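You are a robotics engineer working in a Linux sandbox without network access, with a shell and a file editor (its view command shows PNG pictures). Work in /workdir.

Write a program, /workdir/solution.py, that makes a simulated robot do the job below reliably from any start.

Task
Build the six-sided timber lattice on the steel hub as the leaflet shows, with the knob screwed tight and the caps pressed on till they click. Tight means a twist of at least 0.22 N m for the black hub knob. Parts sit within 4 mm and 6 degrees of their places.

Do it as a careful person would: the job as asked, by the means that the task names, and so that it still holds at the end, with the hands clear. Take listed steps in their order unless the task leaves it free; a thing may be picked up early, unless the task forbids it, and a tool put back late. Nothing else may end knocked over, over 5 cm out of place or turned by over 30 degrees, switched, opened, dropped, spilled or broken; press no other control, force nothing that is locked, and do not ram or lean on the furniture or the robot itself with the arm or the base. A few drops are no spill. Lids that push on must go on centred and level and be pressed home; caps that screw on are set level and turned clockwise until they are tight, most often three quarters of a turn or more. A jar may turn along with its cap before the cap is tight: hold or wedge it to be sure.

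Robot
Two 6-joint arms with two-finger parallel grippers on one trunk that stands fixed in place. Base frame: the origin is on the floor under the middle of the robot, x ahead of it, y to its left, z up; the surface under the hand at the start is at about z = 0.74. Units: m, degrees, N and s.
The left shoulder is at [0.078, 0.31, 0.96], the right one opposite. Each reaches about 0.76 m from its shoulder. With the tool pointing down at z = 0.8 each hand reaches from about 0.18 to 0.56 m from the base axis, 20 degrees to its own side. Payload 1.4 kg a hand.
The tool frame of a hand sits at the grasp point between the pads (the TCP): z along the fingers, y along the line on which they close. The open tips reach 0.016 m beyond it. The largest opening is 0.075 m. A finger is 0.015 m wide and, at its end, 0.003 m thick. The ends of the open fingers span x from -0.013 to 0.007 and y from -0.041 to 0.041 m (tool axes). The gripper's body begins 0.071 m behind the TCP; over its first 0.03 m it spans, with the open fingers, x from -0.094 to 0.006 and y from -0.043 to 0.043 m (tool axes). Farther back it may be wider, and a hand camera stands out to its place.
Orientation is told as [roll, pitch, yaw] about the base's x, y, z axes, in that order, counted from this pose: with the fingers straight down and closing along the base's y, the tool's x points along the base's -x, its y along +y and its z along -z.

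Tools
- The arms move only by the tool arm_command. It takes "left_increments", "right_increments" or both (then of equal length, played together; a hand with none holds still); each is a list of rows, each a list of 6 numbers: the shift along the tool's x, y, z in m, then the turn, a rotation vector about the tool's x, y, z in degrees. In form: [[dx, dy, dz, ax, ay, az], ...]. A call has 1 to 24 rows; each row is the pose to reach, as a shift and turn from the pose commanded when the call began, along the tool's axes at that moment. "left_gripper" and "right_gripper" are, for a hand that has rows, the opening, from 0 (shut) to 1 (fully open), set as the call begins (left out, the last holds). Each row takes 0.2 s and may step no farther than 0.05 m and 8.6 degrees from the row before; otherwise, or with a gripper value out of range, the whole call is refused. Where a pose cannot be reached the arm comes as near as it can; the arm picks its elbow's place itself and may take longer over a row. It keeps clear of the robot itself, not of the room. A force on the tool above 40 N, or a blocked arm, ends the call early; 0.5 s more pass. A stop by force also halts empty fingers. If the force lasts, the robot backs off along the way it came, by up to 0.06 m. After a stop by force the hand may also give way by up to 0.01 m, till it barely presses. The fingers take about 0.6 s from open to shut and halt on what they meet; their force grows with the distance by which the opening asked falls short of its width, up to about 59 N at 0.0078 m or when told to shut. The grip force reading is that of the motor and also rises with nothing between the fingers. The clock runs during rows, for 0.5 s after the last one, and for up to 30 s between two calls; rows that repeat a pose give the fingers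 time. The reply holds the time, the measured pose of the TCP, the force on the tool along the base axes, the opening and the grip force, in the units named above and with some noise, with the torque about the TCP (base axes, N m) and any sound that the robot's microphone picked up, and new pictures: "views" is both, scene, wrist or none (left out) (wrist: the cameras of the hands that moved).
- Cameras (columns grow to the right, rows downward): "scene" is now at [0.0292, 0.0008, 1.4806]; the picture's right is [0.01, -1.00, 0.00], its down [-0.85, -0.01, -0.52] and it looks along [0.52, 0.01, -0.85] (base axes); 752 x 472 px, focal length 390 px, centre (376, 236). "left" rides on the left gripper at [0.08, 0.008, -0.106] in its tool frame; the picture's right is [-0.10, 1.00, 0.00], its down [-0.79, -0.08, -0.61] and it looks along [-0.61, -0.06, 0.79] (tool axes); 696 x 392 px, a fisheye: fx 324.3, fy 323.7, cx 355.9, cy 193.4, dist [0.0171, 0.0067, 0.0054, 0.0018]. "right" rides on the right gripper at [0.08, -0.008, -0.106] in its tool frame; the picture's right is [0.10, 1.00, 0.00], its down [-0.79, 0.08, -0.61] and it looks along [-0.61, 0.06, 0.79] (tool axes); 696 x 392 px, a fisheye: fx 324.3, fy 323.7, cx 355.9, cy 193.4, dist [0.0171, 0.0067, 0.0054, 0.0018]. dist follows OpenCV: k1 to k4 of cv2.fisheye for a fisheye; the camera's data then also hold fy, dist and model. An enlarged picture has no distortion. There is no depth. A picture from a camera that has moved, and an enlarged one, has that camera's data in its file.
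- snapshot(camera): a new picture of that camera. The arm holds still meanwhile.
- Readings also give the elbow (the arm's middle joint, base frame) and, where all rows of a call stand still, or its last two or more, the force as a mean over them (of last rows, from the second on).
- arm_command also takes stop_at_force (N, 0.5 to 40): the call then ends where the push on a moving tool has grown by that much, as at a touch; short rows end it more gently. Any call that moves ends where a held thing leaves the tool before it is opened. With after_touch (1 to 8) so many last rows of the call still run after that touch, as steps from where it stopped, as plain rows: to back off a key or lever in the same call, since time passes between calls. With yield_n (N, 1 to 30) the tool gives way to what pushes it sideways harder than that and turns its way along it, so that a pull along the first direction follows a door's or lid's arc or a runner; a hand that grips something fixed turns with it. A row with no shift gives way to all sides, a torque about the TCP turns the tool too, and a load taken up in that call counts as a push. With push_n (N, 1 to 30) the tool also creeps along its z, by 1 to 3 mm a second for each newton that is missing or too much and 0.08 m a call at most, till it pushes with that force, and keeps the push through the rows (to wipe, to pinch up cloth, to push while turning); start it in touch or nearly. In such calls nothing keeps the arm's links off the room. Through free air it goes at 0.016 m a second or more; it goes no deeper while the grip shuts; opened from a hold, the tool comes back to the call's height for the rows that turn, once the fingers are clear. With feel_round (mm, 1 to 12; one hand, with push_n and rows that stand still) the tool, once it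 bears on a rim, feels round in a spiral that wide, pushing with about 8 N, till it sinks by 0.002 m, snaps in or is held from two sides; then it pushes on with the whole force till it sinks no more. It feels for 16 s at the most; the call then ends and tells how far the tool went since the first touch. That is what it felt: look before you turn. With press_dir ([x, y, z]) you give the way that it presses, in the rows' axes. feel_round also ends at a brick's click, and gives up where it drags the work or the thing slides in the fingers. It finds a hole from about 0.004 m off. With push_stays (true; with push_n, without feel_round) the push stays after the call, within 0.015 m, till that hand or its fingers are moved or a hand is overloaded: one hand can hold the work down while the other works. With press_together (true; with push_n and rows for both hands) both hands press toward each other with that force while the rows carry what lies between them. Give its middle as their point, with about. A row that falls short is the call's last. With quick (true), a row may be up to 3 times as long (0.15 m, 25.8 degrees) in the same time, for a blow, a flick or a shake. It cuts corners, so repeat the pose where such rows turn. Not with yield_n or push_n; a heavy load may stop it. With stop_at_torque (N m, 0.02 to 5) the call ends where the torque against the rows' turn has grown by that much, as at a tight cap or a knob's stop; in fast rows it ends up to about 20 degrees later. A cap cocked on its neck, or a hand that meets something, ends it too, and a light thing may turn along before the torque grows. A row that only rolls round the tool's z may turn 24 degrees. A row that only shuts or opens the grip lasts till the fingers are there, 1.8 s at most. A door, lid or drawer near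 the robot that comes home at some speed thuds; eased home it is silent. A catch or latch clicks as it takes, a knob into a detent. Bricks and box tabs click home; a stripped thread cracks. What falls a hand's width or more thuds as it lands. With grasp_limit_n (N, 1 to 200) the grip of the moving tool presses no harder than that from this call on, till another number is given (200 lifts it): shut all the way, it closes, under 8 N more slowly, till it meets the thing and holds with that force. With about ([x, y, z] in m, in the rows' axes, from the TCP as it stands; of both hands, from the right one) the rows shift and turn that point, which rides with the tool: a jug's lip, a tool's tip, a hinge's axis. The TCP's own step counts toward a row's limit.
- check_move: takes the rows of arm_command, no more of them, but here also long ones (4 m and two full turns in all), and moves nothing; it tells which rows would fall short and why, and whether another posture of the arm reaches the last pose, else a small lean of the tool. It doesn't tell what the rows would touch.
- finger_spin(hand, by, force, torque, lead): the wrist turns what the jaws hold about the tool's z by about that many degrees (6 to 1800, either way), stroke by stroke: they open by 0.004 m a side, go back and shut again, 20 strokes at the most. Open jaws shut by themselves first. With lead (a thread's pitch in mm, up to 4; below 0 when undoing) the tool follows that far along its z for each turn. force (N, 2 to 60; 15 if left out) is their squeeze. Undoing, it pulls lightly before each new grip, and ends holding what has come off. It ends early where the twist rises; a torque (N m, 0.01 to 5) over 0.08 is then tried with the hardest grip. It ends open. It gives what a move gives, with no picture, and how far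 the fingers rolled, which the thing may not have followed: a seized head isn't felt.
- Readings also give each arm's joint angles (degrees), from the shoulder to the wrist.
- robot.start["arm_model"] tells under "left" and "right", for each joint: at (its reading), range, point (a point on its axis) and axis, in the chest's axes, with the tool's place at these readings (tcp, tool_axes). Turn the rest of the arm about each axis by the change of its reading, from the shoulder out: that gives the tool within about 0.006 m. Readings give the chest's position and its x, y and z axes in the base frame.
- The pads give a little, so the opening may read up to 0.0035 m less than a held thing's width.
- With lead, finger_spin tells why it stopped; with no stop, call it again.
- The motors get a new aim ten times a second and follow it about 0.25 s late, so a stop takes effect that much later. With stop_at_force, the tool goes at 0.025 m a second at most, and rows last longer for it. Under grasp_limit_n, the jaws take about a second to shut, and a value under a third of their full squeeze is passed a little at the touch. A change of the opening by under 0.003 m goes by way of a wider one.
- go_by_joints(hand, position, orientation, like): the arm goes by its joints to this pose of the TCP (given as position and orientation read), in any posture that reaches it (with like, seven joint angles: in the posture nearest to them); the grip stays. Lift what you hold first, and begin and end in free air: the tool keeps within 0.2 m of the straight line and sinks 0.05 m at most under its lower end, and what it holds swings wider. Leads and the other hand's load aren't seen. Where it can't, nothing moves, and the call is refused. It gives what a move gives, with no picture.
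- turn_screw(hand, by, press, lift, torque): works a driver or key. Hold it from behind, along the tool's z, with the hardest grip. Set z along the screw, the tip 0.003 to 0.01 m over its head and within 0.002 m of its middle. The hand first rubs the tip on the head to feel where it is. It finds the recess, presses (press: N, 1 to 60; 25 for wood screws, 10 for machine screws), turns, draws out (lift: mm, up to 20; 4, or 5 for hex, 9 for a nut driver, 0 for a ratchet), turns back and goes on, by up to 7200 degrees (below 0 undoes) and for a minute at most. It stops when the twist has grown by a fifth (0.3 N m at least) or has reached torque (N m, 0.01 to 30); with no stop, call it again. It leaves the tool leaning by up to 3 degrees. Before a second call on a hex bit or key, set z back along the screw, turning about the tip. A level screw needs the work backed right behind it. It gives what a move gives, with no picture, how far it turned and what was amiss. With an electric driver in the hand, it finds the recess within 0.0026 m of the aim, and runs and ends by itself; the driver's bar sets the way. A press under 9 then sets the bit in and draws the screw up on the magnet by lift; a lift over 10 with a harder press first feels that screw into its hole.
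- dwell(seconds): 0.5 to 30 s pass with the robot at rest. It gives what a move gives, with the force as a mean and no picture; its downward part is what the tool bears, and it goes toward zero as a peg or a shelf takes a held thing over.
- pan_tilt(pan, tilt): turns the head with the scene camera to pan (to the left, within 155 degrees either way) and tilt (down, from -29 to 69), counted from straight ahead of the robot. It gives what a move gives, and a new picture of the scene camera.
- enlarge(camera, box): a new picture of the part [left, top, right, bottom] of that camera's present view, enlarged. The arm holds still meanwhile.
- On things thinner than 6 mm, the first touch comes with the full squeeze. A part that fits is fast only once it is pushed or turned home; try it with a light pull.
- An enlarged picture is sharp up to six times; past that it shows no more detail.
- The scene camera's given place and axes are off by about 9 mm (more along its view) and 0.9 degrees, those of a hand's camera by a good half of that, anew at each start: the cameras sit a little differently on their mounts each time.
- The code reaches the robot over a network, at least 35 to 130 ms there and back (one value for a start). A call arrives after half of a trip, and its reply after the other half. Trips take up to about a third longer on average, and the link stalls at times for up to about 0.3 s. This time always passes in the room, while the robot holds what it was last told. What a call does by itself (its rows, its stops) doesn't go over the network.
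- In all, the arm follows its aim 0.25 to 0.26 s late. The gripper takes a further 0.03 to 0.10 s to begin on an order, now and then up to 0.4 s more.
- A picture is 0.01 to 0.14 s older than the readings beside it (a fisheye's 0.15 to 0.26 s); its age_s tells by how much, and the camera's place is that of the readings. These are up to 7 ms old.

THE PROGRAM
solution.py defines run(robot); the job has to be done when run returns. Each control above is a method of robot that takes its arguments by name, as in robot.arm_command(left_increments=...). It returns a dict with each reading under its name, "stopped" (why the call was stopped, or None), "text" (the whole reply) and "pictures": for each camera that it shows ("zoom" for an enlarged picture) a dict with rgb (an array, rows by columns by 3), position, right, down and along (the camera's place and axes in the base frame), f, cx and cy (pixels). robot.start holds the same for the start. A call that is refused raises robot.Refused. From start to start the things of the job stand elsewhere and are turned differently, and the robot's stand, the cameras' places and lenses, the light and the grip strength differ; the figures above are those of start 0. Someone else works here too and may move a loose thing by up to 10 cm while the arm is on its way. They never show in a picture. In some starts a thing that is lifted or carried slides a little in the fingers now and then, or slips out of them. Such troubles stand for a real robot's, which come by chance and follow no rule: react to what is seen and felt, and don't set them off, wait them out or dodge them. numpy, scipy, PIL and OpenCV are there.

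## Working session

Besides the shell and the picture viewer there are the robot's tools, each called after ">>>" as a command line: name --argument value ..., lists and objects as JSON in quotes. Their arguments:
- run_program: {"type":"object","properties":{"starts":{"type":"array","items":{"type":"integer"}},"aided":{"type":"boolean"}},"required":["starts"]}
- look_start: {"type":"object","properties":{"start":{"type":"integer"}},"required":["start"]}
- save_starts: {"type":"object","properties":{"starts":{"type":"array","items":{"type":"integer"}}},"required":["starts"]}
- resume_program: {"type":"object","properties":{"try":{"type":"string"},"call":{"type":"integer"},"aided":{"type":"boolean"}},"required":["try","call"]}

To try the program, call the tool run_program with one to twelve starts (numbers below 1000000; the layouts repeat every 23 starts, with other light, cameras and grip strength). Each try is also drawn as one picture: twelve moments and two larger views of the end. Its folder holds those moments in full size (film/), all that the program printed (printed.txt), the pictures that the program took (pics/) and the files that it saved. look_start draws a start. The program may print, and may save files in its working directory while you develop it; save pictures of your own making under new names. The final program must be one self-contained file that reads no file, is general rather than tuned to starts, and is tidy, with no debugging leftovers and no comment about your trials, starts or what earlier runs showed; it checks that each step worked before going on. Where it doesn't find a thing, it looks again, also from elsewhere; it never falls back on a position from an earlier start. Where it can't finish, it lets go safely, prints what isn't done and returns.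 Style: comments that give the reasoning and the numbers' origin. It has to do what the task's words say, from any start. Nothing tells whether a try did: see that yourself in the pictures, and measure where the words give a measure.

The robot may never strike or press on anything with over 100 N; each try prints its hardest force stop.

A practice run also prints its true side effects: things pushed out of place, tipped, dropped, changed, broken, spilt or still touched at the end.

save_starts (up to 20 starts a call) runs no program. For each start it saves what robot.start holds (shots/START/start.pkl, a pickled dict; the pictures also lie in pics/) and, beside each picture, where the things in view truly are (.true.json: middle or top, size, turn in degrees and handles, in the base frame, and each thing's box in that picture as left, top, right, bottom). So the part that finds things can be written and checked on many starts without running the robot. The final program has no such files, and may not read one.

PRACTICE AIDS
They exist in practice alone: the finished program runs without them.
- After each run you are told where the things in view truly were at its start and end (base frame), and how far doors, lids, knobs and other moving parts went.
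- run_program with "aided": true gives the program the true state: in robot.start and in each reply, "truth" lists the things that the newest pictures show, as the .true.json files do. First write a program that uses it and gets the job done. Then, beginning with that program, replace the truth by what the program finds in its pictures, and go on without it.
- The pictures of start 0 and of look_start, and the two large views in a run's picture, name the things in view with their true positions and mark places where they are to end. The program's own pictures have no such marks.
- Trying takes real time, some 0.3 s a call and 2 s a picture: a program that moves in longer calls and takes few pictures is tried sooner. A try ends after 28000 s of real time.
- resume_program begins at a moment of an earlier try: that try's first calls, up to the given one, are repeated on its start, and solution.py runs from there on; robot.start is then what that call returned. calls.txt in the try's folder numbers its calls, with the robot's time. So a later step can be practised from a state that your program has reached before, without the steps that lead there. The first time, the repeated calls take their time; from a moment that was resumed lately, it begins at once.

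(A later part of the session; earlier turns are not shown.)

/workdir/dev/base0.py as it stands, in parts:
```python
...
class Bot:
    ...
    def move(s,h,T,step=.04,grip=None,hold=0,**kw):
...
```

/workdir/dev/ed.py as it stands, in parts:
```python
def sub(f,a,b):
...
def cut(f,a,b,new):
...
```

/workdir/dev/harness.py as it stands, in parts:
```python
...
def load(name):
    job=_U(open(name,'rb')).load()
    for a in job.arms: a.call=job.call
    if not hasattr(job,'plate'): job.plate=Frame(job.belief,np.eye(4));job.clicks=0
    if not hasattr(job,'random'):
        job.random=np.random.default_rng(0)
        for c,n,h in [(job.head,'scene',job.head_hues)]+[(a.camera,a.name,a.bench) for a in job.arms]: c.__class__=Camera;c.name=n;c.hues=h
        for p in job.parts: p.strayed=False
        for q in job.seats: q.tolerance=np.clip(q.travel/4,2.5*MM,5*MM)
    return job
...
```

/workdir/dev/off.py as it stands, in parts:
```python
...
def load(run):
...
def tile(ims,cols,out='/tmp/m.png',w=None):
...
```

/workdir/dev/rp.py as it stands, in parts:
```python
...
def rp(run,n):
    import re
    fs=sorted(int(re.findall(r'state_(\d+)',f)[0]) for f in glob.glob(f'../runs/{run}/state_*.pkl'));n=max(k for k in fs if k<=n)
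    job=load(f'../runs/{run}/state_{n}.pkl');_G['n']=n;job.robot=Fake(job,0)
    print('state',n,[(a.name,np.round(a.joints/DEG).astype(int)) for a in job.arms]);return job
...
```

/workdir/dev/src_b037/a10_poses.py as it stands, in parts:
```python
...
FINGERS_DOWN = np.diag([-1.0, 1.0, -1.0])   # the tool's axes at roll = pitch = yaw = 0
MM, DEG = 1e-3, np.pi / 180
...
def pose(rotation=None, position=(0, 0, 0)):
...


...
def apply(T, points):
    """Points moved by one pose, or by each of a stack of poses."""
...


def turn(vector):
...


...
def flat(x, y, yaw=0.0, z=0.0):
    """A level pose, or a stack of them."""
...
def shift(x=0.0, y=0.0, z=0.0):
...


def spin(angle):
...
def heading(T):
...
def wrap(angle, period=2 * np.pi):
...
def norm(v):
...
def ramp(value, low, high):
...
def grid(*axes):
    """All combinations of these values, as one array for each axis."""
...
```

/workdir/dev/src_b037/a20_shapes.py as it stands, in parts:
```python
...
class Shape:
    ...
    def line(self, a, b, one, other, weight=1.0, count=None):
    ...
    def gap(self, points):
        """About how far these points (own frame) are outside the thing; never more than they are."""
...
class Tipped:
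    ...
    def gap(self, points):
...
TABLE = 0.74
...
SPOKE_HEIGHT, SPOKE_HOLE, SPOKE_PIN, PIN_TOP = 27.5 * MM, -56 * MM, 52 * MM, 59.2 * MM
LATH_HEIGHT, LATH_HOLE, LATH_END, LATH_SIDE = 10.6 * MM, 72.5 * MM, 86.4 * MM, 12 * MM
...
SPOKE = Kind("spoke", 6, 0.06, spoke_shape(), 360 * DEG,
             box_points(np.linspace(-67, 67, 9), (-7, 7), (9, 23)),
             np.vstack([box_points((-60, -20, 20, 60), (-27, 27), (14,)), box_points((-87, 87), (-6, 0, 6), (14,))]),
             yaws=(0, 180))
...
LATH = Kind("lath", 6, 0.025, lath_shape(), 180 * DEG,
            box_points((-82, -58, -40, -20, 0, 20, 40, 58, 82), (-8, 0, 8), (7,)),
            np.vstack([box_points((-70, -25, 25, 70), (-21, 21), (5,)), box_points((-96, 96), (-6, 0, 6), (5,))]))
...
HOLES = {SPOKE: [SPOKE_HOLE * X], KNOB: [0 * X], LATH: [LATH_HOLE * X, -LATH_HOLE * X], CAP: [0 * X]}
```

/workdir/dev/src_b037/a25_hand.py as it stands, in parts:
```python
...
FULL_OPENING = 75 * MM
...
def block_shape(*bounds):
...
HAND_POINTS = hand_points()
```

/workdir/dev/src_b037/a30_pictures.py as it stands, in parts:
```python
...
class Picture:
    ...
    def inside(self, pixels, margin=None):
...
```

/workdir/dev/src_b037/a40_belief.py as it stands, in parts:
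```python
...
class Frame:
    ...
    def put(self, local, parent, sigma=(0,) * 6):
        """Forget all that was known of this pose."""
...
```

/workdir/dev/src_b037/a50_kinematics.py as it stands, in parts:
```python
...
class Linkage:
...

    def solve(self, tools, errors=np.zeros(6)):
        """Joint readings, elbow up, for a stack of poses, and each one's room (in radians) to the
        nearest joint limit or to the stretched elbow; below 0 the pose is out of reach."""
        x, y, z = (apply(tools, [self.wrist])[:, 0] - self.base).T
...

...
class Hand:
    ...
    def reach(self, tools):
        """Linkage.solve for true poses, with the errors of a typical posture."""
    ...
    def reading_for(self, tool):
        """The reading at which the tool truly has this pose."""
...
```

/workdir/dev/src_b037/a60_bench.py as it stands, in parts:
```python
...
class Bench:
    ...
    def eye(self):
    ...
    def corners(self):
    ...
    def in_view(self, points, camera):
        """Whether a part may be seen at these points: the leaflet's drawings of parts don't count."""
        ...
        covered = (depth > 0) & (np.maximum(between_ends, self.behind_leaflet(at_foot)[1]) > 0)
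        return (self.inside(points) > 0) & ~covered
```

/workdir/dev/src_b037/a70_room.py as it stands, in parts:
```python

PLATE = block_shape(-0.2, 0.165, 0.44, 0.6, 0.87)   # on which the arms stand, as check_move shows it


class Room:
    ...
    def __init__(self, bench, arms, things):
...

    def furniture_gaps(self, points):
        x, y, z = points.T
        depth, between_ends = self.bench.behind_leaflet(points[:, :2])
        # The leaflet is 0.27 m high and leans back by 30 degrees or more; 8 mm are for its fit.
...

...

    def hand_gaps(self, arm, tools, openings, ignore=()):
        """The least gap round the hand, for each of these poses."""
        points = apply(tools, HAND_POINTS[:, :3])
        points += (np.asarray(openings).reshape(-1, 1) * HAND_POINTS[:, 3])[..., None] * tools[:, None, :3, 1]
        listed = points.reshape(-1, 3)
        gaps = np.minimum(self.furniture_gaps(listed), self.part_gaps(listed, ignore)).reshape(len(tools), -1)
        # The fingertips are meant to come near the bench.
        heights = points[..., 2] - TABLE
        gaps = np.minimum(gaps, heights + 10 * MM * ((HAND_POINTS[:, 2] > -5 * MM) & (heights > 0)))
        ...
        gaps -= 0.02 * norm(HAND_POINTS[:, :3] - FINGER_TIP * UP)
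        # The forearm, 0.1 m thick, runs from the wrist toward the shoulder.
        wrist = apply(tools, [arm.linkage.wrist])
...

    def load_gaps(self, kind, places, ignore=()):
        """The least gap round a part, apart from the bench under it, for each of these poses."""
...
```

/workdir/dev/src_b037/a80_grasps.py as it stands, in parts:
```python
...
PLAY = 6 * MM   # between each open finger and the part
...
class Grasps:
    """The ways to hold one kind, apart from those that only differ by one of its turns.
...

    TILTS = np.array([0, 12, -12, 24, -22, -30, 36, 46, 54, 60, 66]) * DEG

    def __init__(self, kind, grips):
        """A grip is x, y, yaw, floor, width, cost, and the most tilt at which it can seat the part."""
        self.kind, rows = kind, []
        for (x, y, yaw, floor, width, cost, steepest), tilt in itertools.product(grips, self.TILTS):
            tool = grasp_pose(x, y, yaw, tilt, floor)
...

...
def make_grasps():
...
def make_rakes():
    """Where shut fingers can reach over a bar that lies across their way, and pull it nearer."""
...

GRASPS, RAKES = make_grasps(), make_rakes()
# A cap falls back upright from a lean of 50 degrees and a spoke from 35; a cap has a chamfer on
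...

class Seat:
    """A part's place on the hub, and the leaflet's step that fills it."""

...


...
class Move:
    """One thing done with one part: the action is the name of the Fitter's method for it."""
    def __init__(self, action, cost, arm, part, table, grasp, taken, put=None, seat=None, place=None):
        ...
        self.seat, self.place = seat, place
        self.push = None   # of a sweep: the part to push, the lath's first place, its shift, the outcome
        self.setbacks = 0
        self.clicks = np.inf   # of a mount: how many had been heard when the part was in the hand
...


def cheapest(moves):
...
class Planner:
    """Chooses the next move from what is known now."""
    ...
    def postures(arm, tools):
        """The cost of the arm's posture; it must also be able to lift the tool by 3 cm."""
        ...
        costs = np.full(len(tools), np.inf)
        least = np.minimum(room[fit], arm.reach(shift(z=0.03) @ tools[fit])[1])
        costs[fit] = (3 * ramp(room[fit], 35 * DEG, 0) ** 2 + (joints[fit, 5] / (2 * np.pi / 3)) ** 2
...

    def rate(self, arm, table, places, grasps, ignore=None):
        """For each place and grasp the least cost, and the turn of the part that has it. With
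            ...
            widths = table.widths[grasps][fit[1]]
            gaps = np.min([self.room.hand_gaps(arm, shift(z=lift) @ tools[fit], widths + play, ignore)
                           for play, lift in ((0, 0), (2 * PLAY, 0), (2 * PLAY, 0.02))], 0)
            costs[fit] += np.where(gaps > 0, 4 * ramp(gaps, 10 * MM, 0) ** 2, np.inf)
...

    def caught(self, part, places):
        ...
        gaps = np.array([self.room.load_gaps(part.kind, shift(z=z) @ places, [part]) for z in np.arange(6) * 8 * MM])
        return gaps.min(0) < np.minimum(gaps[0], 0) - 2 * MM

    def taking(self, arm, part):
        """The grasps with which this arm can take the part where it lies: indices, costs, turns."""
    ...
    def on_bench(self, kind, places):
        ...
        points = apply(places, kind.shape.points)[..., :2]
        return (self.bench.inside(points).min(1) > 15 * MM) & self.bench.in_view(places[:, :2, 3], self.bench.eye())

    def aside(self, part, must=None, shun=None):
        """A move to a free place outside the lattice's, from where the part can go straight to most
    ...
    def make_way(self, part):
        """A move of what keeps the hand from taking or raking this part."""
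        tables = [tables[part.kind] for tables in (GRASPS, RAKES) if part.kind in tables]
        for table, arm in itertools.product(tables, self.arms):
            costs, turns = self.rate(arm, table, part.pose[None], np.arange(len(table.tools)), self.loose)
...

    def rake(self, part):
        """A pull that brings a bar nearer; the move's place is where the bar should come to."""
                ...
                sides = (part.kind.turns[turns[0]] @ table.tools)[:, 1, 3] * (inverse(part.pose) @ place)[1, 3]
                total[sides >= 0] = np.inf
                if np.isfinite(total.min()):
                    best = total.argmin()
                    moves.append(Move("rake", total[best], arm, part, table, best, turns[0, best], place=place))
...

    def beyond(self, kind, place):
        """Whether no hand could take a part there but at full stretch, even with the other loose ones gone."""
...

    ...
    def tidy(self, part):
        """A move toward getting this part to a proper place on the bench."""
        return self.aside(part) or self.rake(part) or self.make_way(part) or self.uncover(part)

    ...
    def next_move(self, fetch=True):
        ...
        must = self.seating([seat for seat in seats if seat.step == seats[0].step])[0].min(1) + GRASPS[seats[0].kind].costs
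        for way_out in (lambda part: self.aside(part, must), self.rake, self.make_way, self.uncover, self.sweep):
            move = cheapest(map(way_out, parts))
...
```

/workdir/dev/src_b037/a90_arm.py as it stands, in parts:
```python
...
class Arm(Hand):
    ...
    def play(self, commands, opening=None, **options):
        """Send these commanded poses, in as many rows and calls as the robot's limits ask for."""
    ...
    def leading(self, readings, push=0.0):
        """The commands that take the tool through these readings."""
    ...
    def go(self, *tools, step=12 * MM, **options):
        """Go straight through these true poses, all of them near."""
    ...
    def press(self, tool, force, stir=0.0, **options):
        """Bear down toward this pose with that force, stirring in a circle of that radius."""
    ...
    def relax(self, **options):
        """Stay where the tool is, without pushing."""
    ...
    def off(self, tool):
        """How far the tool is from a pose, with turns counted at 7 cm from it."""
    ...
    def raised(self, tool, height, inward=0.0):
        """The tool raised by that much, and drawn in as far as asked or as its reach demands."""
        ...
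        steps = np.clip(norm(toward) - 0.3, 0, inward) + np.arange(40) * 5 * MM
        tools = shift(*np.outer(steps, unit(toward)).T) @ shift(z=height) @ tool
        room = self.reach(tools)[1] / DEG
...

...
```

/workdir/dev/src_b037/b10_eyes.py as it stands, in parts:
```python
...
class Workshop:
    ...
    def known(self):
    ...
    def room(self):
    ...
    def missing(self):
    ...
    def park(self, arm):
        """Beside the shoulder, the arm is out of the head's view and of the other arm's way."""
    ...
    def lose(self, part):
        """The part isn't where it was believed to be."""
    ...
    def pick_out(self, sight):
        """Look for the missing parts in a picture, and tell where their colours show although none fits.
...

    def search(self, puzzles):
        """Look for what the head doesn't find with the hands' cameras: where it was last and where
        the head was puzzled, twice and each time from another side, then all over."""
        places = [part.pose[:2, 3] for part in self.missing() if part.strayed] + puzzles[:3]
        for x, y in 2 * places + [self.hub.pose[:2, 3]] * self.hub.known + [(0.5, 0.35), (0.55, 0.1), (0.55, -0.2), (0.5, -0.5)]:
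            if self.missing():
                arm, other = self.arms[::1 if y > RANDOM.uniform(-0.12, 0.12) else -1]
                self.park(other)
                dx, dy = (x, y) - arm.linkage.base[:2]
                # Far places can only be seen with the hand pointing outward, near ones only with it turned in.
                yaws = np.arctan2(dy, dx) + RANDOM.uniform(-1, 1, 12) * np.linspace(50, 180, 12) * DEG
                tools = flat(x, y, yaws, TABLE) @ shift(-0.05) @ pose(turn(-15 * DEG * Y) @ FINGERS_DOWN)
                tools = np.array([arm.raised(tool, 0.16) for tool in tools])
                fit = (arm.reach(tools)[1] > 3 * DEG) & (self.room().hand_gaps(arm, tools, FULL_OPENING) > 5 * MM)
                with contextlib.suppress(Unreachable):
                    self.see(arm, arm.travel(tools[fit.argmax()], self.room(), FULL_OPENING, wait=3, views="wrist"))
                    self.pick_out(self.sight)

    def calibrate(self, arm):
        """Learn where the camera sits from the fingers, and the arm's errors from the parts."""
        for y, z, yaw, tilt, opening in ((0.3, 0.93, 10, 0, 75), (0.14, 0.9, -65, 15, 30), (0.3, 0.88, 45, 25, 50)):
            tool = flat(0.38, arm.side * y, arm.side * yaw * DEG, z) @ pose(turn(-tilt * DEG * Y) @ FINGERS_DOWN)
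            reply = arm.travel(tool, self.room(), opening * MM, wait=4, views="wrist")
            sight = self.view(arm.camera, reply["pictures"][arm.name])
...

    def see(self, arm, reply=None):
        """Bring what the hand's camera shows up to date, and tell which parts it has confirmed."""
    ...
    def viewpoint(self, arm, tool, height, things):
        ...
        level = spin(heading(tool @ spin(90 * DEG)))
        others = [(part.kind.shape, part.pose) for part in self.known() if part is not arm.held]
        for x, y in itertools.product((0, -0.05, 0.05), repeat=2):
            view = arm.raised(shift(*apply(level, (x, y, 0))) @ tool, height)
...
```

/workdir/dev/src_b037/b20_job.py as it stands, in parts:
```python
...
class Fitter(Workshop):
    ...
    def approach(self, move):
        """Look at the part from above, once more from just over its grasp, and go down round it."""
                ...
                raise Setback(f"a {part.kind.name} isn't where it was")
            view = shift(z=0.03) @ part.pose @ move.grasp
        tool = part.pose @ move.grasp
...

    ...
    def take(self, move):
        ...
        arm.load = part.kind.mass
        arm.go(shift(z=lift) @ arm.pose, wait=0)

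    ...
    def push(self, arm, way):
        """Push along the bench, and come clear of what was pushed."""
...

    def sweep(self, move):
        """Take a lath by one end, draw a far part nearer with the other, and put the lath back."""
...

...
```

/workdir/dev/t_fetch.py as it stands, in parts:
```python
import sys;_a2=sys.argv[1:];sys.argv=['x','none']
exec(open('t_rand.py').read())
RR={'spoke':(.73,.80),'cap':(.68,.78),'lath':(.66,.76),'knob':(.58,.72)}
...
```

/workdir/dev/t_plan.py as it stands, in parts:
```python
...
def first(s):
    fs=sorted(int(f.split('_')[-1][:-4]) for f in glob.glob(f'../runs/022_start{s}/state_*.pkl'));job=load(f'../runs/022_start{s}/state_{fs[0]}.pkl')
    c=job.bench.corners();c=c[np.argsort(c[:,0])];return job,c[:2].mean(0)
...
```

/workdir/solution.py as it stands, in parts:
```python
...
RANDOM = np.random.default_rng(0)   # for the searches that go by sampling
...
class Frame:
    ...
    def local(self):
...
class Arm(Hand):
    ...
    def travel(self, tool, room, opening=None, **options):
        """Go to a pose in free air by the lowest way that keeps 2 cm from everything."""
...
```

```bash
cd /workdir; python3 - <<'E'
import json
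for s in (12,13,17,22):
    d=json.load(open(f'shots/{s}/pics/000_scene.true.json'))
    print(s, ' '.join('%s(%d,%d,%d)'%(t['name'].split()[-1][0],t['centre'][0]*1e3,t['centre'][1]*1e3,t['yaw']) for t in d['things']), [k for k in d if k!='things'])
E
grep -n "def lath_shape" -A22 src/a20_shapes.py; grep -n "def spoke_shape" -A28 src/a20_shapes.py; cat dev/lib.py | head -50
```

```text
12 h(464,-47,-72) s(175,352,97) s(523,467,-76) s(290,346,-63) s(385,477,-24) s(556,96,-92) s(607,329,-64) l(179,-347,-93) l(272,-302,-90) l(302,-9,-97) l(435,-378,-98) l(359,-313,-86) l(483,-193,169) c(279,478,30) c(290,223,161) c(338,180,10) ['time_s']
13 h(263,107,-61) s(452,210,-125) s(347,379,84) s(379,626,-162) s(579,654,-174) s(223,292,-79) s(536,465,-28) l(190,-236,-82) l(441,51,-48) l(268,-102,-87) l(340,-117,-86) l(597,-268,169) l(569,-141,-122) c(252,593,-166) c(320,731,-36) c(659,531,161) ['time_s']
17 h(475,-70,147) s(201,261,-86) s(315,143,12) s(312,309,-86) s(261,287,-83) s(290,467,88) s(661,285,-5) l(196,-380,-80) l(262,-303,-93) l(333,-566,170) l(291,-152,5) l(385,-299,-133) l(554,-368,-87) c(436,311,73) c(199,366,-119) c(511,158,-103) ['time_s']
22 h(524,46,95) s(336,588,176) s(235,271,-144) s(389,455,-93) s(479,248,-85) s(271,403,-13) s(503,700,163) l(287,131,-24) l(436,-292,95) l(308,-152,-73) l(381,-132,-92) l(562,-171,38) l(353,20,-175) c(542,533,-147) c(337,334,-132) c(543,459,-80) ['time_s']
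182:def lath_shape():
183-    """A slat with round corners and a countersunk hole at each end."""
184-    shape, end, side, corner = Shape(), LATH_END, LATH_SIDE, 5 * MM
185-    shape.block(corner / 3 - end, end - corner / 3, side, 0, LATH_HEIGHT)
186-    for z, up, weight in ((LATH_HEIGHT, 1, 1), (0, -1, 0.5)):
187-        for way in (-1, 1):
188-            shape.line((corner - end, way * side, z), (end - corner, way * side, z), up * UP, way * Y, weight, 55)
189-            shape.line((way * end, corner - side, z), (way * end, side - corner, z), up * UP, way * X, weight)
190-        for quarter, (x, y) in enumerate(((1, 1), (-1, 1), (-1, -1), (1, -1))):
191-            shape.ring(x * (end - corner), y * (side - corner), corner, z, (1, 0), (0, up), weight, 4,
192-                       (quarter * np.pi / 2, (quarter + 1) * np.pi / 2))
193-    shape.toned = False
194-    for x in (-LATH_HOLE, LATH_HOLE):
195-        shape.ring(x, 0, 5.8 * MM, LATH_HEIGHT, (0, 1), (0, 1), 0.6, 24)
196-        shape.ring(x, 0, 4.5 * MM, LATH_HEIGHT - 1.4 * MM, (-1, 0.9), (-1, 0.9), 1, 24)
197-    return shape.done()
198-
199-
200-def cap_shape():
201-    shape, radius, shoulder = Shape(), 9.5 * MM, 11.4 * MM
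202-    shape.rod(0, 0, radius, 0, shoulder)
203-    shape.rod(0, 0, 8 * MM, shoulder, CAP_HEIGHT, count=0)
204-    shape.ring(0, 0, radius, 0, (1, 0), (0, -1), 0.8, 36)
159:def spoke_shape():
160-    """A bar, stepped at the hole's end to lie on the hub's disc, with a pin at the other."""
161-    shape, end, side, top = Shape(), 71 * MM, 11 * MM, SPOKE_HEIGHT
162-    step, under = -41 * MM, 8.1 * MM
163-    shape.block(-end, end, side, under, top)
164-    shape.block(step, end, side, 0, under)
165-    for way, bottom in ((-1, under), (1, 0)):
166-        y = way * side
167-        shape.line((-end, y, top), (end, y, top), UP, way * Y, 1, 50)
168-        shape.line((step, y, 0), (end, y, 0), -UP, way * Y, 0.5, 35)
169-        shape.line((-end, y, under), (step, y, under), -UP, way * Y, 0.5, 10)
170-        shape.line((step, y, 0), (step, y, under), -X, way * Y, 0.5, 3)
171-        x = way * end
172-        shape.line((x, -side, top), (x, side, top), UP, way * X)
173-        shape.line((x, -side, bottom), (x, side, bottom), -UP, way * X, 0.5)
174-        for across in (-1, 1):
175-            shape.line((x, across * side, bottom), (x, across * side, top), way * X, across * Y)
176-    shape.toned = False
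177-    shape.ring(SPOKE_HOLE, 0, 4.45 * MM, top - 0.5 * MM, (-1, 0.9), (0, 1), 1.2, 24)
178-    shape.pin(SPOKE_PIN, 0, top, PIN_TOP, 1.6 * MM, 1, 12)
179-    return shape.done()
180-
181-
182-def lath_shape():
183-    """A slat with round corners and a countersunk hole at each end."""
184-    shape, end, side, corner = Shape(), LATH_END, LATH_SIDE, 5 * MM
185-    shape.block(corner / 3 - end, end - corner / 3, side, 0, LATH_HEIGHT)
186-    for z, up, weight in ((LATH_HEIGHT, 1, 1), (0, -1, 0.5)):
187-        for way in (-1, 1):
import glob,pickle,sys,json,os,time
for _f in sorted(glob.glob('/workdir/src/a*.py')): exec(compile(open(_f).read(),_f,'exec'))
np.set_printoptions(precision=4,suppress=True,linewidth=170)
def shots(run):
    S=pickle.load(open(f'{run}/shots.pkl','rb'))
    for k,s in enumerate(S):
        s['data']=[dict(c,rgb=cv2.imread(f'{run}/v{k:03d}_{i}.png')[...,::-1].copy()) for i,c in enumerate(s['cams'])]
    return S
def draw(rgb,outs,scale=1,col=(0,255,0),im=None):
    if im is None: im=cv2.resize(np.ascontiguousarray(rgb[...,::-1]),None,fx=scale,fy=scale,interpolation=cv2.INTER_CUBIC)
    for o in outs:
        for p in o.pixel: cv2.circle(im,tuple(int(a) for a in np.round(((p+.5)*scale-.5)*16)),12,col,-1,cv2.LINE_AA,4)
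    return im
def tile(ims,cols,out='/tmp/m.png',w=None):
    if w: ims=[cv2.resize(i,(w,i.shape[0]*w//i.shape[1]),interpolation=cv2.INTER_AREA) for i in ims]
    H=max(i.shape[0] for i in ims);W=max(i.shape[1] for i in ims)
    M=np.zeros((H*((len(ims)+cols-1)//cols),W*cols,3),np.uint8)
    for k,i in enumerate(ims): M[k//cols*H:k//cols*H+i.shape[0],k%cols*W:k%cols*W+i.shape[1]]=i
    cv2.imwrite(out,M)
def start(s): return pickle.load(open(f'/workdir/shots/{s}/start.pkl','rb'))
def offline_survey(s):
    S=shots(f'/workdir/runs/008_start{s}');D=S[4]['data'];p=Picture(D[0]);b=p.bench_hues(p.pose,None);p.classify(b)
    B=Belief();cam=Frame(B,p.pose,None,spread(np.array([7,7,11]),.7));parts=[Part(B,k) for k in KINDS for _ in range(k.count)]
    bench=Bench(p,cam);Z=[Picture(d) for d in D[1:]];[z.classify(z.bench_hues(z.pose,b)) for z in Z]
    for kind in KINDS:
        cam.anchor=p.pose
        known=[q for q in parts if q.known];pl=Sight(p,cam,known).spot(kind,bench.in_view,kind.count+2);pix=[bench.pixels(T[:3,3]) for T in pl]
        for px,T in zip(pix,pl):
            free=[q for q in parts if q.kind is kind and not q.known]
            if not free: continue
            T[:3,3]=p.ground(bench.eye(),px)
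            def off(z): cam.anchor=z.pose;return norm((z.project(apply(inverse(cam.pose),T[:3,3]))/(z.width,z.height)-.5))
            z=min(Z,key=off);cam.anchor=z.pose
            sg=Sight(z,cam,[q for q in parts if q.known]);sg.GOOD=.2;sg.identify(free[0],T)
    cam.anchor=p.pose
    return S,B,cam,parts,bench
def offline_state(s):
    o=pickle.load(open('/workdir/dev/off.pkl','rb'))[s];p=Picture.__new__(Picture);p.__dict__.update(o['pic'])
    B=Belief();cam=Frame(B,p.pose);parts=[Part(B,k) for k in KINDS for _ in range(k.count)];arms=[Hand(B,start(s),h) for h in('left','right')]
    B.x,B.P=o['x'],o['P']
    for q,a in zip(parts,o['anchors']): q.anchor=a;q.known=True
    bench=Bench.__new__(Bench);bench.picture,bench.camera,bench.corner_pixels,bench.foot_pixels=p,cam,o['cp'],o['fp']
    return B,arms,parts,bench
```

```bash
cd /workdir; export PYTHONPATH=$PYTHONPATH:dev; python3 - <<'E'
from ed import *
sub('src/a50_kinematics.py','''    def solve(self, tools, errors''','''    def poses(self, joints):
        """The tool's poses for a stack of joint readings."""
        tools, turns = self.tool, np.tile(np.eye(4), (len(joints), 1, 1))
        for point, axis, angles in zip(self.points[::-1], self.axes[::-1], (joints - self.zero).T[::-1]):
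            turns[:, :3, :3] = Rotation.from_rotvec(np.outer(angles, axis)).as_matrix()
            tools = shift(*point) @ turns @ shift(*-point) @ tools
        return tools

    def solve(self, tools, errors''')
f='src/a70_room.py'
sub(f,'''PLATE = block_shape(-0.2, 0.165, 0.44, 0.6, 0.87)   # on which the arms stand, as check_move shows it
''','''# The arms stand on a plate that may overhang the bench. Its size is from pictures of it, with 5 mm
# to spare; check_move shows that the robot keeps its hands, as it reads them, 7 mm farther off.
PLATE_FRONT, PLATE_SIDE = 0.155, 0.43
PLATE = block_shape(-0.2, PLATE_FRONT, PLATE_SIDE, 0.807, 0.847)


def off_plate(points):
    """How far these points are from the plate, seen from above."""
    return np.maximum(points[..., 0] - PLATE_FRONT, abs(points[..., 1]) - PLATE_SIDE)


def lifted(tools, height):
    """These poses raised by so much. Close to the plate they also back away from it,
    in the fingers' plane, so that the fingers still pass what lies between them."""
    back = np.clip(55 * MM - off_plate(tools[..., :3, 3]), 0, height)
    x, y = tools[..., 0, 1], tools[..., 1, 1]
    return shift(back * y * y, -back * x * y, height) @ tools
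''')
cut(f,'''    def furniture_gaps(self, points):''','''        depth, between_ends''','''    def robot_gaps(self, points):
        feet = [np.maximum(norm(points[:, :2] - foot) - 0.055, points[:, 2] - 1.03) for foot in self.feet]
        return np.min([PLATE.gap(points), *feet], 0)

    def furniture_gaps(self, points):
        _, y, z = points.T
''')
E
cat dev/ed.py; sed -n 28,50p src/a70_room.py
```

```text
def sub(f,a,b):
    f='/workdir/'+f;s=open(f).read();assert s.count(a)==1,(f,a[:60],s.count(a));open(f,'w').write(s.replace(a,b))
def cut(f,a,b,new):
    f='/workdir/'+f;s=open(f).read();assert s.count(a)==1,(f,a,s.count(a));i=s.index(a);j=s.index(b,i+1) if b else len(s);open(f,'w').write(s[:i]+new+s[j:])
        self.things = {thing: (thing.kind.shape, thing.pose) for thing in things}

    def robot_gaps(self, points):
        feet = [np.maximum(norm(points[:, :2] - foot) - 0.055, points[:, 2] - 1.03) for foot in self.feet]
        return np.min([PLATE.gap(points), *feet], 0)

    def furniture_gaps(self, points):
        _, y, z = points.T
        depth, between_ends = self.bench.behind_leaflet(points[:, :2])
        # The leaflet is 0.27 m high and leans back by 30 degrees or more; 8 mm are for its fit.
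        leaflet = np.max([-between_ends, (z - TABLE) * np.sin(28 * DEG) - depth * np.cos(28 * DEG), z - TABLE - 0.27], 0)
        # The robot keeps off its own plate by its readings, up to 15 mm from the truth, so that gap counts a third.
        plate = PLATE.gap(points) / 3
        # The arms' feet, and whatever stands beside the bench.
        feet = [np.maximum(norm(points[:, :2] - foot) - 0.06, z - 1.04) for foot in self.feet]
        sides = self.bench.corners()[:, 1]
        beside = np.maximum(np.minimum(y - sides.min(), sides.max() - y) + 0.1, z - 0.92)
        return np.min([leaflet - 8 * MM, plate, beside, *feet], 0)

    def part_gaps(self, points, ignore=()):
        gaps = np.full(len(points), self.FAR)
        low = np.flatnonzero(points[:, 2] < TABLE + 0.11)
        for thing, (shape, place) in self.things.items():
```

```bash
cd /workdir; export PYTHONPATH=$PYTHONPATH:dev; python3 - <<'E'
from ed import *
f='src/a70_room.py'
cut(f,'''        # The robot keeps off its own plate by its readings''','''    def part_gaps''','''        # Whatever stands beside the bench.
        sides = self.bench.corners()[:, 1]
        beside = np.maximum(np.minimum(y - sides.min(), sides.max() - y) + 0.1, z - 0.92)
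        return np.min([leaflet - 8 * MM, beside, self.robot_gaps(points)], 0)

''')
cut(f,'''    def hand_gaps(self''','''        listed = points.reshape''','''    def hand_gaps(self, arm, tools, openings, ignore=()):
        """The least gap round the hand, for each of these poses."""
        def hand(tools):
            sideways = np.asarray(openings).reshape(-1, 1) * HAND_POINTS[:, 3]
            return apply(tools, HAND_POINTS[:, :3]) + sideways[..., None] * tools[:, None, :3, 1]

        points = hand(tools)
''')
sub(f,'''        # The forearm, 0.1 m thick''','''        # The robot keeps off itself by its readings, and stops dead there; so that gap counts half, with 5 mm to spare.
        if off_plate(tools[:, :3, 3]).min() < 0.2:
            read = hand(arm.linkage.poses(arm.reach(tools)[0]))
            gaps = np.minimum(gaps, (self.robot_gaps(read.reshape(-1, 3)).reshape(gaps.shape) - 12 * MM) / 2)
        # The forearm, 0.1 m thick''')

f='src/a80_grasps.py'
sub(f,'''GRASPS, RAKES = make_grasps(), make_rakes()''','''def make_hooks():
    """Where the lowest corner of the shut fingers can be set into a bar's hole, to drag it from under the robot's plate.
    The fingers lean back, as only that keeps the hand off the plate; their corner is then 3 mm ahead of the pads' ends."""
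    def over(hole, top):
        return [(hole - 4 * MM * np.cos(yaw), -4 * MM * np.sin(yaw), yaw, top + 2 * MM, 0, 0, -1) for yaw in np.arange(24) * 15 * DEG]

    tilts = Grasps.TILTS[Grasps.TILTS < 0]
    return {LATH: Grasps(LATH, over(LATH_HOLE, LATH_HEIGHT), tilts), SPOKE: Grasps(SPOKE, over(SPOKE_HOLE, SPOKE_HEIGHT), tilts)}


GRASPS, RAKES, HOOKS = make_grasps(), make_rakes(), make_hooks()''')
sub(f,'def __init__(self, kind, grips):','def __init__(self, kind, grips, tilts=TILTS):')
sub(f,'itertools.product(grips, self.TILTS)','itertools.product(grips, tilts)')
sub(f,'arm.reach(shift(z=0.03) @ tools[fit])','arm.reach(lifted(tools[fit], 0.03))')
sub(f,'''hand_gaps(arm, shift(z=lift) @ tools[fit], widths''','''hand_gaps(arm, lifted(tools[fit], lift), widths''')
sub(f,'(2 * PLAY, 0.02))','(2 * PLAY, 0.03))')
sub(f,'''        return gaps.min(0) < np.minimum(gaps[0], 0) - 2 * MM
''','''        return (gaps.min(0) < np.minimum(gaps[0], 0) - 2 * MM) | (off_plate(apply(places, part.kind.shape.points)).min(1) < 0)
''')
sub(f,'''        return (self.bench.inside(points).min(1) > 15 * MM) & self.bench.in_view(places[:, :2, 3], self.bench.eye())
''','''        return ((self.bench.inside(points).min(1) > 15 * MM) & (off_plate(points).min(1) > 45 * MM)
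                & self.bench.in_view(places[:, :2, 3], self.bench.eye()))
''')
sub('src/a90_arm.py','@ shift(z=height) @ tool','@ lifted(tool, height)')
E
cd dev; cat > t_hook.py <<'E'
import sys;sys.argv=['x','none']
exec(open('t_rand.py').read())
fs=sorted(int(f.split('_')[-1][:-4]) for f in glob.glob(f'../runs/036_start*/state_*.pkl'))
for run in sorted(glob.glob('../runs/036_start*'))[:12:2]:
    n=min(int(f.split('_')[-1][:-4]) for f in glob.glob(run+'/state_*.pkl'));job=load(f'{run}/state_{n}.pkl')
    for p in job.parts[1:]: p.known=False
    out=[]
    for kind,x,y,yaw in ((SPOKE,.175,.352,97),(LATH,.179,-.347,-93),(LATH,.19,-.236,-82),(SPOKE,.175,.24,-97),(LATH,.175,-.05,-93)):
        p=next(q for q in job.parts if q.kind is kind);p.put(flat(x,y,yaw*DEG,TABLE),None);p.known=True
        pl=Planner(job.arms,job.bench,job.parts,job.seats);tb=HOOKS[kind];best=None
        for a in job.arms:
            c,t=pl.rate(a,tb,p.pose[None],np.arange(len(tb.tools)),[]);c=c[0]+tb.costs;k=c.argmin()
            if np.isfinite(c[k]) and (not best or c[k]<best[0]):
                T=p.pose@kind.turns[t[0,k]]@tb.tools[k];best=c[k],'%s n%d c%.1f yaw%d tilt%d y%d rd%+d'%(a.name[0],np.isfinite(c).sum(),c[k],wrap(heading(T)+np.pi)/DEG,np.arccos(-T[2,2])/DEG+.5,T[1,3]*1e3,(a.reading_for(T)-T)[0,3]*1e3)
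        out.append('%s take%s %s'%(kind.name[0],[len(pl.taking(a,p)[0]) for a in job.arms],best and best[1]));p.known=False
    print(run[-3:],' | '.join(out))
E
PYTHONPATH=$PYTHONPATH:. OMP_NUM_THREADS=1 python3 t_hook.py
```

```text
Traceback (most recent call last):
  File "/workdir/dev/t_hook.py", line 5, in <module>
    n=min(int(f.split('_')[-1][:-4]) for f in glob.glob(run+'/state_*.pkl'));job=load(f'{run}/state_{n}.pkl')
                                                                                 ~~~~^^^^^^^^^^^^^^^^^^^^^^^^
  File "/workdir/dev/harness.py", line 31, in load
    for c,n,h in [(job.head,'scene',job.head_hues)]+[(a.camera,a.name,a.bench) for a in job.arms]: c.__class__=Camera;c.name=n;c.hues=h
                                    ^^^^^^^^^^^^^
AttributeError: 'Job' object has no attribute 'head_hues'
```

```bash
cd /workdir/dev; sed -i "s/if not hasattr(job,'random'):/if hasattr(job,'head_hues'):/" harness.py; PYTHONPATH=$PYTHONPATH:. OMP_NUM_THREADS=1 python3 t_hook.py
```

```text
116 s take[12, 0] l n6 c3.8 yaw-8 tilt30 y296 rd+2 | l take[0, 0] r n23 c2.9 yaw-3 tilt12 y-419 rd+2 | l take[0, 0] r n32 c3.0 yaw7 tilt12 y-164 rd+3 | s take[12, 2] l n6 c3.8 yaw-6 tilt30 y295 rd+2 | l take[0, 0] r n20 c3.0 yaw-3 tilt12 y-122 rd+4
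118 s take[6, 0] l n10 c3.3 yaw6 tilt22 y296 rd+1 | l take[0, 0] r n24 c3.0 yaw-3 tilt12 y-419 rd+3 | l take[0, 0] r n25 c3.0 yaw7 tilt12 y-164 rd-1 | s take[4, 0] l n10 c3.3 yaw8 tilt22 y295 rd+1 | l take[0, 0] l n19 c3.0 yaw-18 tilt12 y22 rd+6
120 s take[12, 0] l n11 c3.3 yaw6 tilt22 y296 rd+5 | l take[0, 0] r n14 c3.3 yaw11 tilt22 y-274 rd+0 | l take[0, 0] r n31 c2.9 yaw-6 tilt12 y-307 rd-1 | s take[9, 4] l n10 c3.3 yaw-6 tilt22 y295 rd+5 | l take[0, 0] l n17 c3.0 yaw-18 tilt12 y22 rd+9
122 s take[7, 0] l n5 c3.8 yaw-8 tilt30 y296 rd-1 | l take[0, 0] r n23 c2.9 yaw-18 tilt12 y-418 rd+9 | l take[0, 0] r n32 c2.9 yaw7 tilt12 y-308 rd+8 | s take[9, 1] l n5 c3.8 yaw-6 tilt30 y295 rd-1 | l take[0, 0] r n20 c3.1 yaw-3 tilt12 y-122 rd+5
124 s take[1, 0] l n7 c3.3 yaw6 tilt22 y296 rd-1 | l take[0, 0] r n17 c3.0 yaw-3 tilt12 y-419 rd-1 | l take[0, 0] r n21 c3.0 yaw-6 tilt12 y-163 rd-1 | s take[2, 0] l n7 c3.3 yaw8 tilt22 y295 rd-1 | l take[0, 0] l n18 c3.0 yaw-3 tilt12 y22 rd+6
126 s take[1, 0] l n9 c3.3 yaw6 tilt22 y296 rd-3 | l take[0, 0] r n12 c3.3 yaw11 tilt22 y-274 rd-6 | l take[0, 0] r n21 c3.0 yaw7 tilt12 y-164 rd-4 | s take[0, 0] l n8 c3.3 yaw8 tilt22 y295 rd-3 | l take[0, 0] l n15 c3.1 yaw-3 tilt12 y22 rd-1
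```

```bash
cd /workdir; export PYTHONPATH=$PYTHONPATH:dev; python3 - <<'E'
from ed import *
f='src/a80_grasps.py'
sub(f,'[0, 12, -12, 24, -22, -30, 36, 46,','[0, 12, -12, 24, -22, -30, 36, -42, 46,')
sub(f,'''class Seat:
''','''def trailed(part, hole, ways):
    """Where a bar comes to when it is dragged along these ways by that hole. A lath trails like a cart with its
    axle at the centre of percussion. A spoke's hole overhangs, so the fingers lift its tail and it doesn't turn."""
    axle = norm(hole) + norm(part.kind.shape.points[:, :2]).mean() ** 2 / norm(hole) if part.kind is LATH else np.inf
    angles = wrap(heading(part.pose) + np.pi * (hole[0] < 0) - np.arctan2(ways[:, 1], ways[:, 0]))
    turns = 2 * np.arctan(np.tan(angles / 2) * np.exp(-norm(ways) / axle)) - angles
    return shift(*ways.T) @ part.pose @ shift(*hole) @ spin(turns) @ shift(*-hole)


class Seat:
''')
sub(f,'''        self.push = None   # of a sweep: the part to push, the lath's first place, its shift, the outcome
''','''        self.push = None   # of a sweep: the part to push, the lath's first place, its shift, the outcome
''')
sub(f,'''        """A move of what keeps the hand from taking or raking this part."""
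        tables = [tables[part.kind] for tables in (GRASPS, RAKES) if part.kind in tables]
''','''        """A move of what keeps the hand from taking, hooking or raking this part."""
        tables = [tables[part.kind] for tables in (GRASPS, HOOKS if self.cornered(part) else RAKES) if part.kind in tables]
''')
sub(f,'''                total[sides >= 0] = np.inf
                if np.isfinite(total.min()):
''','''                total[sides >= 0] = np.inf
                if np.isfinite(total.min()) and off_plate(place[:3, 3]) > 0.1 and self.bench.inside(place[:2, 3]) > 0.03:
''')
sub(f,'''    def beyond(self, kind, place):''','''    def cornered(self, part):
        """Whether a part lies so near the robot's plate that no hand has a good way to take it."""
        near = off_plate(part.pose[:3, 3]) < 0.1
        return near and all(self.taking(arm, part)[1].min(initial=np.inf) > 2.5 * self.EXTRA_MOVE for arm in self.arms)

    def hook(self, part):
        """A drag by its hole that brings a cornered bar out; the move's place is where it should come to."""
        if part.kind not in HOOKS or not self.cornered(part):
            return None
        kind, table, moves = part.kind, HOOKS[part.kind], []
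        angles, lengths = grid(np.arange(-60, 61, 15) * DEG, np.arange(1, 10) * 0.02)
        ways = np.c_[np.cos(angles), np.sin(angles), 0 * angles] * lengths[:, None]

        def least_so_far(gaps):
            return np.minimum.accumulate(gaps.reshape(-1, 9), 1).ravel()

        for arm in self.arms:
            costs, turns = self.rate(arm, table, part.pose[None], np.arange(len(table.tools)), [part])
            costs = costs[0] + table.costs
            for grasp in np.argsort(costs)[:min(10, np.isfinite(costs).sum())]:
                turned = kind.turns[turns[0, grasp]]
                places = trailed(part, apply(turned, HOLES[kind][0]), ways)
                tools = shift(*ways.T) @ part.pose @ turned @ table.tools[grasp]
                total = costs[grasp] + self.postures(arm, tools) + 10 * lengths + 20 * ramp(off_plate(places[:, :3, 3]), 0.1, 0)
                total += self.EXTRA_MOVE * ramp(off_plate(apply(places, kind.shape.points)).min(1), 25 * MM, 0)
                total += 8 * ramp(least_so_far(self.room.load_gaps(kind, places, [part])), 10 * MM, -5 * MM)
                # A spoke is higher than it is wide, so dragged sideways it would roll over.
                total += 20 * (kind is SPOKE) * ramp(abs(np.sin(angles - heading(part.pose))), 0.6, 1)
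                total[least_so_far(self.room.hand_gaps(arm, tools, 0, [part])) < 0] = np.inf
                total[(self.bench.inside(tools[:, :2, 3]) < 0.03) | (lengths < 0.05)] = np.inf
                if np.isfinite(total.min()):
                    moves.append(Move("hook", total.min(), arm, part, table, grasp, turns[0, grasp], place=places[total.argmin()]))
        return cheapest(moves)

    def beyond(self, kind, place):''')
sub(f,'return self.aside(part) or self.rake(part) or','return self.hook(part) or self.aside(part) or self.rake(part) or')
sub(f,'for way_out in (lambda part: self.aside(part, must), self.rake,','for way_out in (self.hook, lambda part: self.aside(part, must), self.rake,')

f='src/b20_job.py'
sub(f,'view = shift(z=0.03) @ part.pose @ move.grasp','view = lifted(part.pose @ move.grasp, 0.03)')
sub(f,'arm.go(shift(z=lift) @ arm.pose, wait=0)','arm.go(lifted(arm.pose, lift), wait=0)')
sub(f,'''    def sweep(self, move):''','''    def hook(self, move):
        """Set the shut fingers' corner into a bar's hole, and drag it under a light push."""
        arm, part = move.arm, move.part
        hole = apply(part.kind.turns[move.choice[1]], HOLES[part.kind][0])
        way = apply(move.place, hole) - apply(part.pose, hole)
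        self.approach(move)
        tool = shift(z=-4 * MM) @ part.pose @ move.grasp
        part.put(move.place, None)
        self.lose(part)
        arm.press(tool, 5)
        arm.play(arm.leading(line(arm.reading_for(tool), arm.reading_for(shift(*way) @ tool), 6 * MM), 5))
        arm.relax()
        arm.go(arm.raised(arm.pose, 0.04), wait=0)

    def sweep(self, move):''')

f='src/b10_eyes.py'
sub(f,'''        others = [(part.kind.shape, part.pose) for part in self.known() if part is not arm.held]
''','''        others = [(part.kind.shape, part.pose) for part in self.known() if part is not arm.held] + [(PLATE, self.plate.pose)]
''')
sub('src/a60_bench.py','''        return (self.inside(points) > 0) & ~covered''','''        # The robot's plate may hide the bench's first 5 cm from the head.
        return (np.maximum(self.inside(points), self.inside(points + (0.05, 0))) > 0) & ~covered''')
E
grep -n "def put" -A10 src/a40_belief.py; grep -n "def identify" -A40 src/a40_belief.py
```

```text
55:    def put(self, local, parent, sigma=(0,) * 6):
56-        """Forget all that was known of this pose."""
57-        self.anchor, self.parent = local, parent
58-        self.belief.fade(self.index, 0.0, 0.0)
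59-        self.loosen(sigma, level=True)
60-
61-    def loosen(self, sigma, level=False, about=(0, 0, 0)):
62-        """It may have moved by about that much, turning about a point of its own: along its own
63-        axes, or with level, the base's."""
64-        self.anchor = self.local
65-        self.belief.x[self.index] = 0
331:    def identify(self, part, place):
332-        """Fit a part that was spotted there, in each way that it may lie; tell if one fits."""
333-        belief, upright, fits = self.belief, part.kind, []
334-        before = belief.x, belief.P, part.anchor
335-        # A part that leans on another half fits as a flat one, so a flat one has to fit well.
336-        least = 0.7 if part.strayed and place[2, 3] == TABLE else self.GOOD
337-        # Seen from afar, half a degree in the camera's tilt changes a thing's size by 1.5 %: 1.1 mm at a bar's ends.
338-        slack = 1.1 if upright in (SPOKE, LATH) and norm(place[:3, 3] - self.camera.pose[:3, 3]) > 0.3 else self.SLACK
339-        for part.kind, *guess in list(self.guesses(part, place)):
340-            belief.x, belief.P = before[0].copy(), before[1].copy()
341-            self.adopt(part, *guess)
342-            x, P, good = self.trial([part], slack)
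343-            if good and good[part].quality >= least and self.borne(part, x):
344-                fits.append((good[part].quality + good[part].detail, (x, P, part.anchor), part.kind))
345-        _, (belief.x, belief.P, part.anchor), part.kind = max(fits, key=lambda fit: fit[0], default=(0, before, upright))
346-        part.known = bool(fits)
347-        return part.known
348-
349-    def spot(self, kind, allowed, count, height):
350-        """Up to count level places at that height where the kind's colour fills its shape and ends round it."""
351-        picture, camera = self.picture, self.camera.pose
352-        tone = picture.tone(kind, 0.5).copy()
353-
354-        def erase(shape, place):
355-            for corners in shape.corners:
356-                seen = apply(inverse(camera) @ place, corners)
357-                if seen[:, 2].min() > 0.01:
358-                    rim = cv2.convexHull(np.rint(picture.project(seen)).astype(np.int32))
359-                    cv2.fillConvexPoly(tone, rim, 0)
360-                    cv2.polylines(tone, [rim], True, 0, 2)
361-
362-        def score(places):
363-            pixels = picture.project(apply(inverse(camera) @ flat(*places.T, height), np.vstack([kind.core, kind.hem])))
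364-            tones = picture.sample(tone, pixels) * picture.inside(pixels, 0)
365-            return tones[:, :len(kind.core)].mean(1) - tones[:, len(kind.core):].mean(1)
366-
367-        # Above the bench, a part may lie in front of the known ones, but not show against its own colour.
368-        for frame, (shape, place) in self.bodies(self.belief.x).items():
369-            if height == TABLE or frame in self.screens or frame.kind.name in (kind.name, HUB.name * (kind is KNOB)):
370-                erase(shape, place)
371-        seeds = picture.ground(camera, np.argwhere(tone > 0.5)[:, ::-1], height + kind.core[:, 2].mean())[:, :2]
```

```bash
cd /workdir/dev; cat > t_srch.py <<'E'
import sys;sys.argv=['x','none']
exec(open('t_rand.py').read())
for run in sorted(glob.glob('../runs/036_start*'))[:12:6]:
    n=min(int(f.split('_')[-1][:-4]) for f in glob.glob(run+'/state_*.pkl'));job=load(f'{run}/state_{n}.pkl')
    for x,y in ((.2,.33),(.2,-.33),(.2,0),(.17,.35),(.17,-.25),(.23,.3)):
        for arm in job.arms:
            if arm.side*y<0: continue
            dx,dy=(x,y)-arm.linkage.base[:2];yaws=np.arctan2(dy,dx)+np.arange(-180,180,10)*DEG
            tools=flat(x,y,yaws,TABLE)@shift(-.05)@pose(turn(-15*DEG*Y)@FINGERS_DOWN)
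            tools=np.array([arm.raised(t,.16) for t in tools])
            a=arm.reach(tools)[1]>3*DEG;b=job.room().hand_gaps(arm,tools,FULL_OPENING)>5*MM;c=off_plate((tools@arm.camera.local)[:,:3,3])>0
            print('%5.2f %5.2f %s'%(x,y,arm.name[0]),''.join('r' if not i else 'g' if not j else 'h' if not k else '#' for i,j,k in zip(a,b,c)))
E
PYTHONPATH=$PYTHONPATH:. OMP_NUM_THREADS=1 python3 t_srch.py
```

```text
 0.20  0.33 l rrrgggggg###ghggggggggggg###rrrrrrrr
 0.20 -0.33 r rrrrrrrrr###ggggggggggghgg##rrrrrrrr
 0.20  0.00 l rrrrrrrr##########hhhhhhhhhhhhrrrrrr
 0.20  0.00 r rrrrrrrhhhhhhhhhhhh##########rrrrrrr
 0.17  0.35 l ggggggggggggggggggggggggggggggrrgggg
 0.17 -0.25 r rgrrrgggggggggggggggggggggggrrrrrrrr
 0.23  0.30 l rrrrrrrrr####hhggggggghhh###rrrrrrrr
 0.20  0.33 l rrrrrrrrg###ghggggggggggg###grggrrrr
 0.20 -0.33 r rrrrrrrrrr##ggggggggggghgg###rrrrrrr
 0.20  0.00 l rrrrrrrr##########hhhhhhhhhhhrrrrrrr
 0.20  0.00 r rrrrrrrhhhhhhhhhhhh###########rrrrrr
 0.17  0.35 l rrrrrgggggggggggggggggggggggrrrrrrrr
 0.17 -0.25 r rrrrrrggggggghggggggggggggggrrrrrrrr
 0.23  0.30 l rrrrrrrrr####hhggggggghh####grrrrrrr
```

```bash
cd /workdir; export PYTHONPATH=$PYTHONPATH:dev; python3 - <<'E'
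from ed import *
f='src/b10_eyes.py'
cut(f,'''    def search(self, puzzles):''','''    def calibrate''','''    def search(self, puzzles):
        """Look for what the head doesn't find with the hands' cameras: where it was last and where the
        head was puzzled, twice and each time from another side, then behind the plate's edge, then all over."""
        places = 2 * ([part.pose[:2, 3] for part in self.missing() if part.strayed] + puzzles[:3])
        places += [self.hub.pose[:2, 3]] * self.hub.known + [(0.2, 0.3), (0.2, -0.3)]
        for x, y in places + [(0.5, 0.35), (0.55, 0.1), (0.2, 0), (0.55, -0.2), (0.5, -0.5)]:
            if self.missing():
                arm, other = self.arms[::1 if y > RANDOM.uniform(-0.12, 0.12) else -1]
                self.park(other)
                x = max(x, 0.23)   # nearer than that, the arms' feet leave the hand no room
                dx, dy = (x, y) - arm.linkage.base[:2]
                # Far places can only be seen with the hand pointing outward, near ones only with it turned in.
                yaws = np.arctan2(dy, dx) + RANDOM.uniform(-1, 1, 36) * np.linspace(50, 180, 36) * DEG
                tools = flat(x, y, yaws, TABLE) @ shift(-0.05) @ pose(turn(-15 * DEG * Y) @ FINGERS_DOWN)
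                tools = np.array([arm.raised(tool, 0.16) for tool in tools])
                fit = (arm.reach(tools)[1] > 3 * DEG) & (self.room().hand_gaps(arm, tools, FULL_OPENING) > 5 * MM)
                fit &= off_plate(apply(tools, [arm.camera.local[:3, 3]]))[:, 0] > 0.01
                with contextlib.suppress(Unreachable):
                    if fit.any():
                        self.see(arm, arm.travel(tools[fit.argmax()], self.room(), FULL_OPENING, wait=3, views="wrist"))
                        self.pick_out(self.sight)

''')
E
cat dev/mk.sh; sh dev/mk.sh; python3 dev/names.py solution.py | tail -3
```

```text
#!/bin/sh
cd /workdir; cat src/a*.py src/b*.py dev/harness.py ${1:-dev/main.py} > solution.py; python3 -m pyflakes solution.py 2>/dev/null | head; python3 -c "compile(open('solution.py').read(),'s','exec')"
attrs? ['Refused', '__self__', '_reconstructor', 'accumulate', 'as_matrix', 'as_rotvec', 'basename', 'default_rng', 'equations', 'format_exc', 'from_euler', 'from_matrix', 'from_rotvec', 'getrusage', 'head_hues', 'ru_maxrss', 'suppress']
unused? ['carry', 'mount', 'persistent_id', 'persistent_load', 'random', 'reducer_override', 'rel', 'run', 'screw']
```

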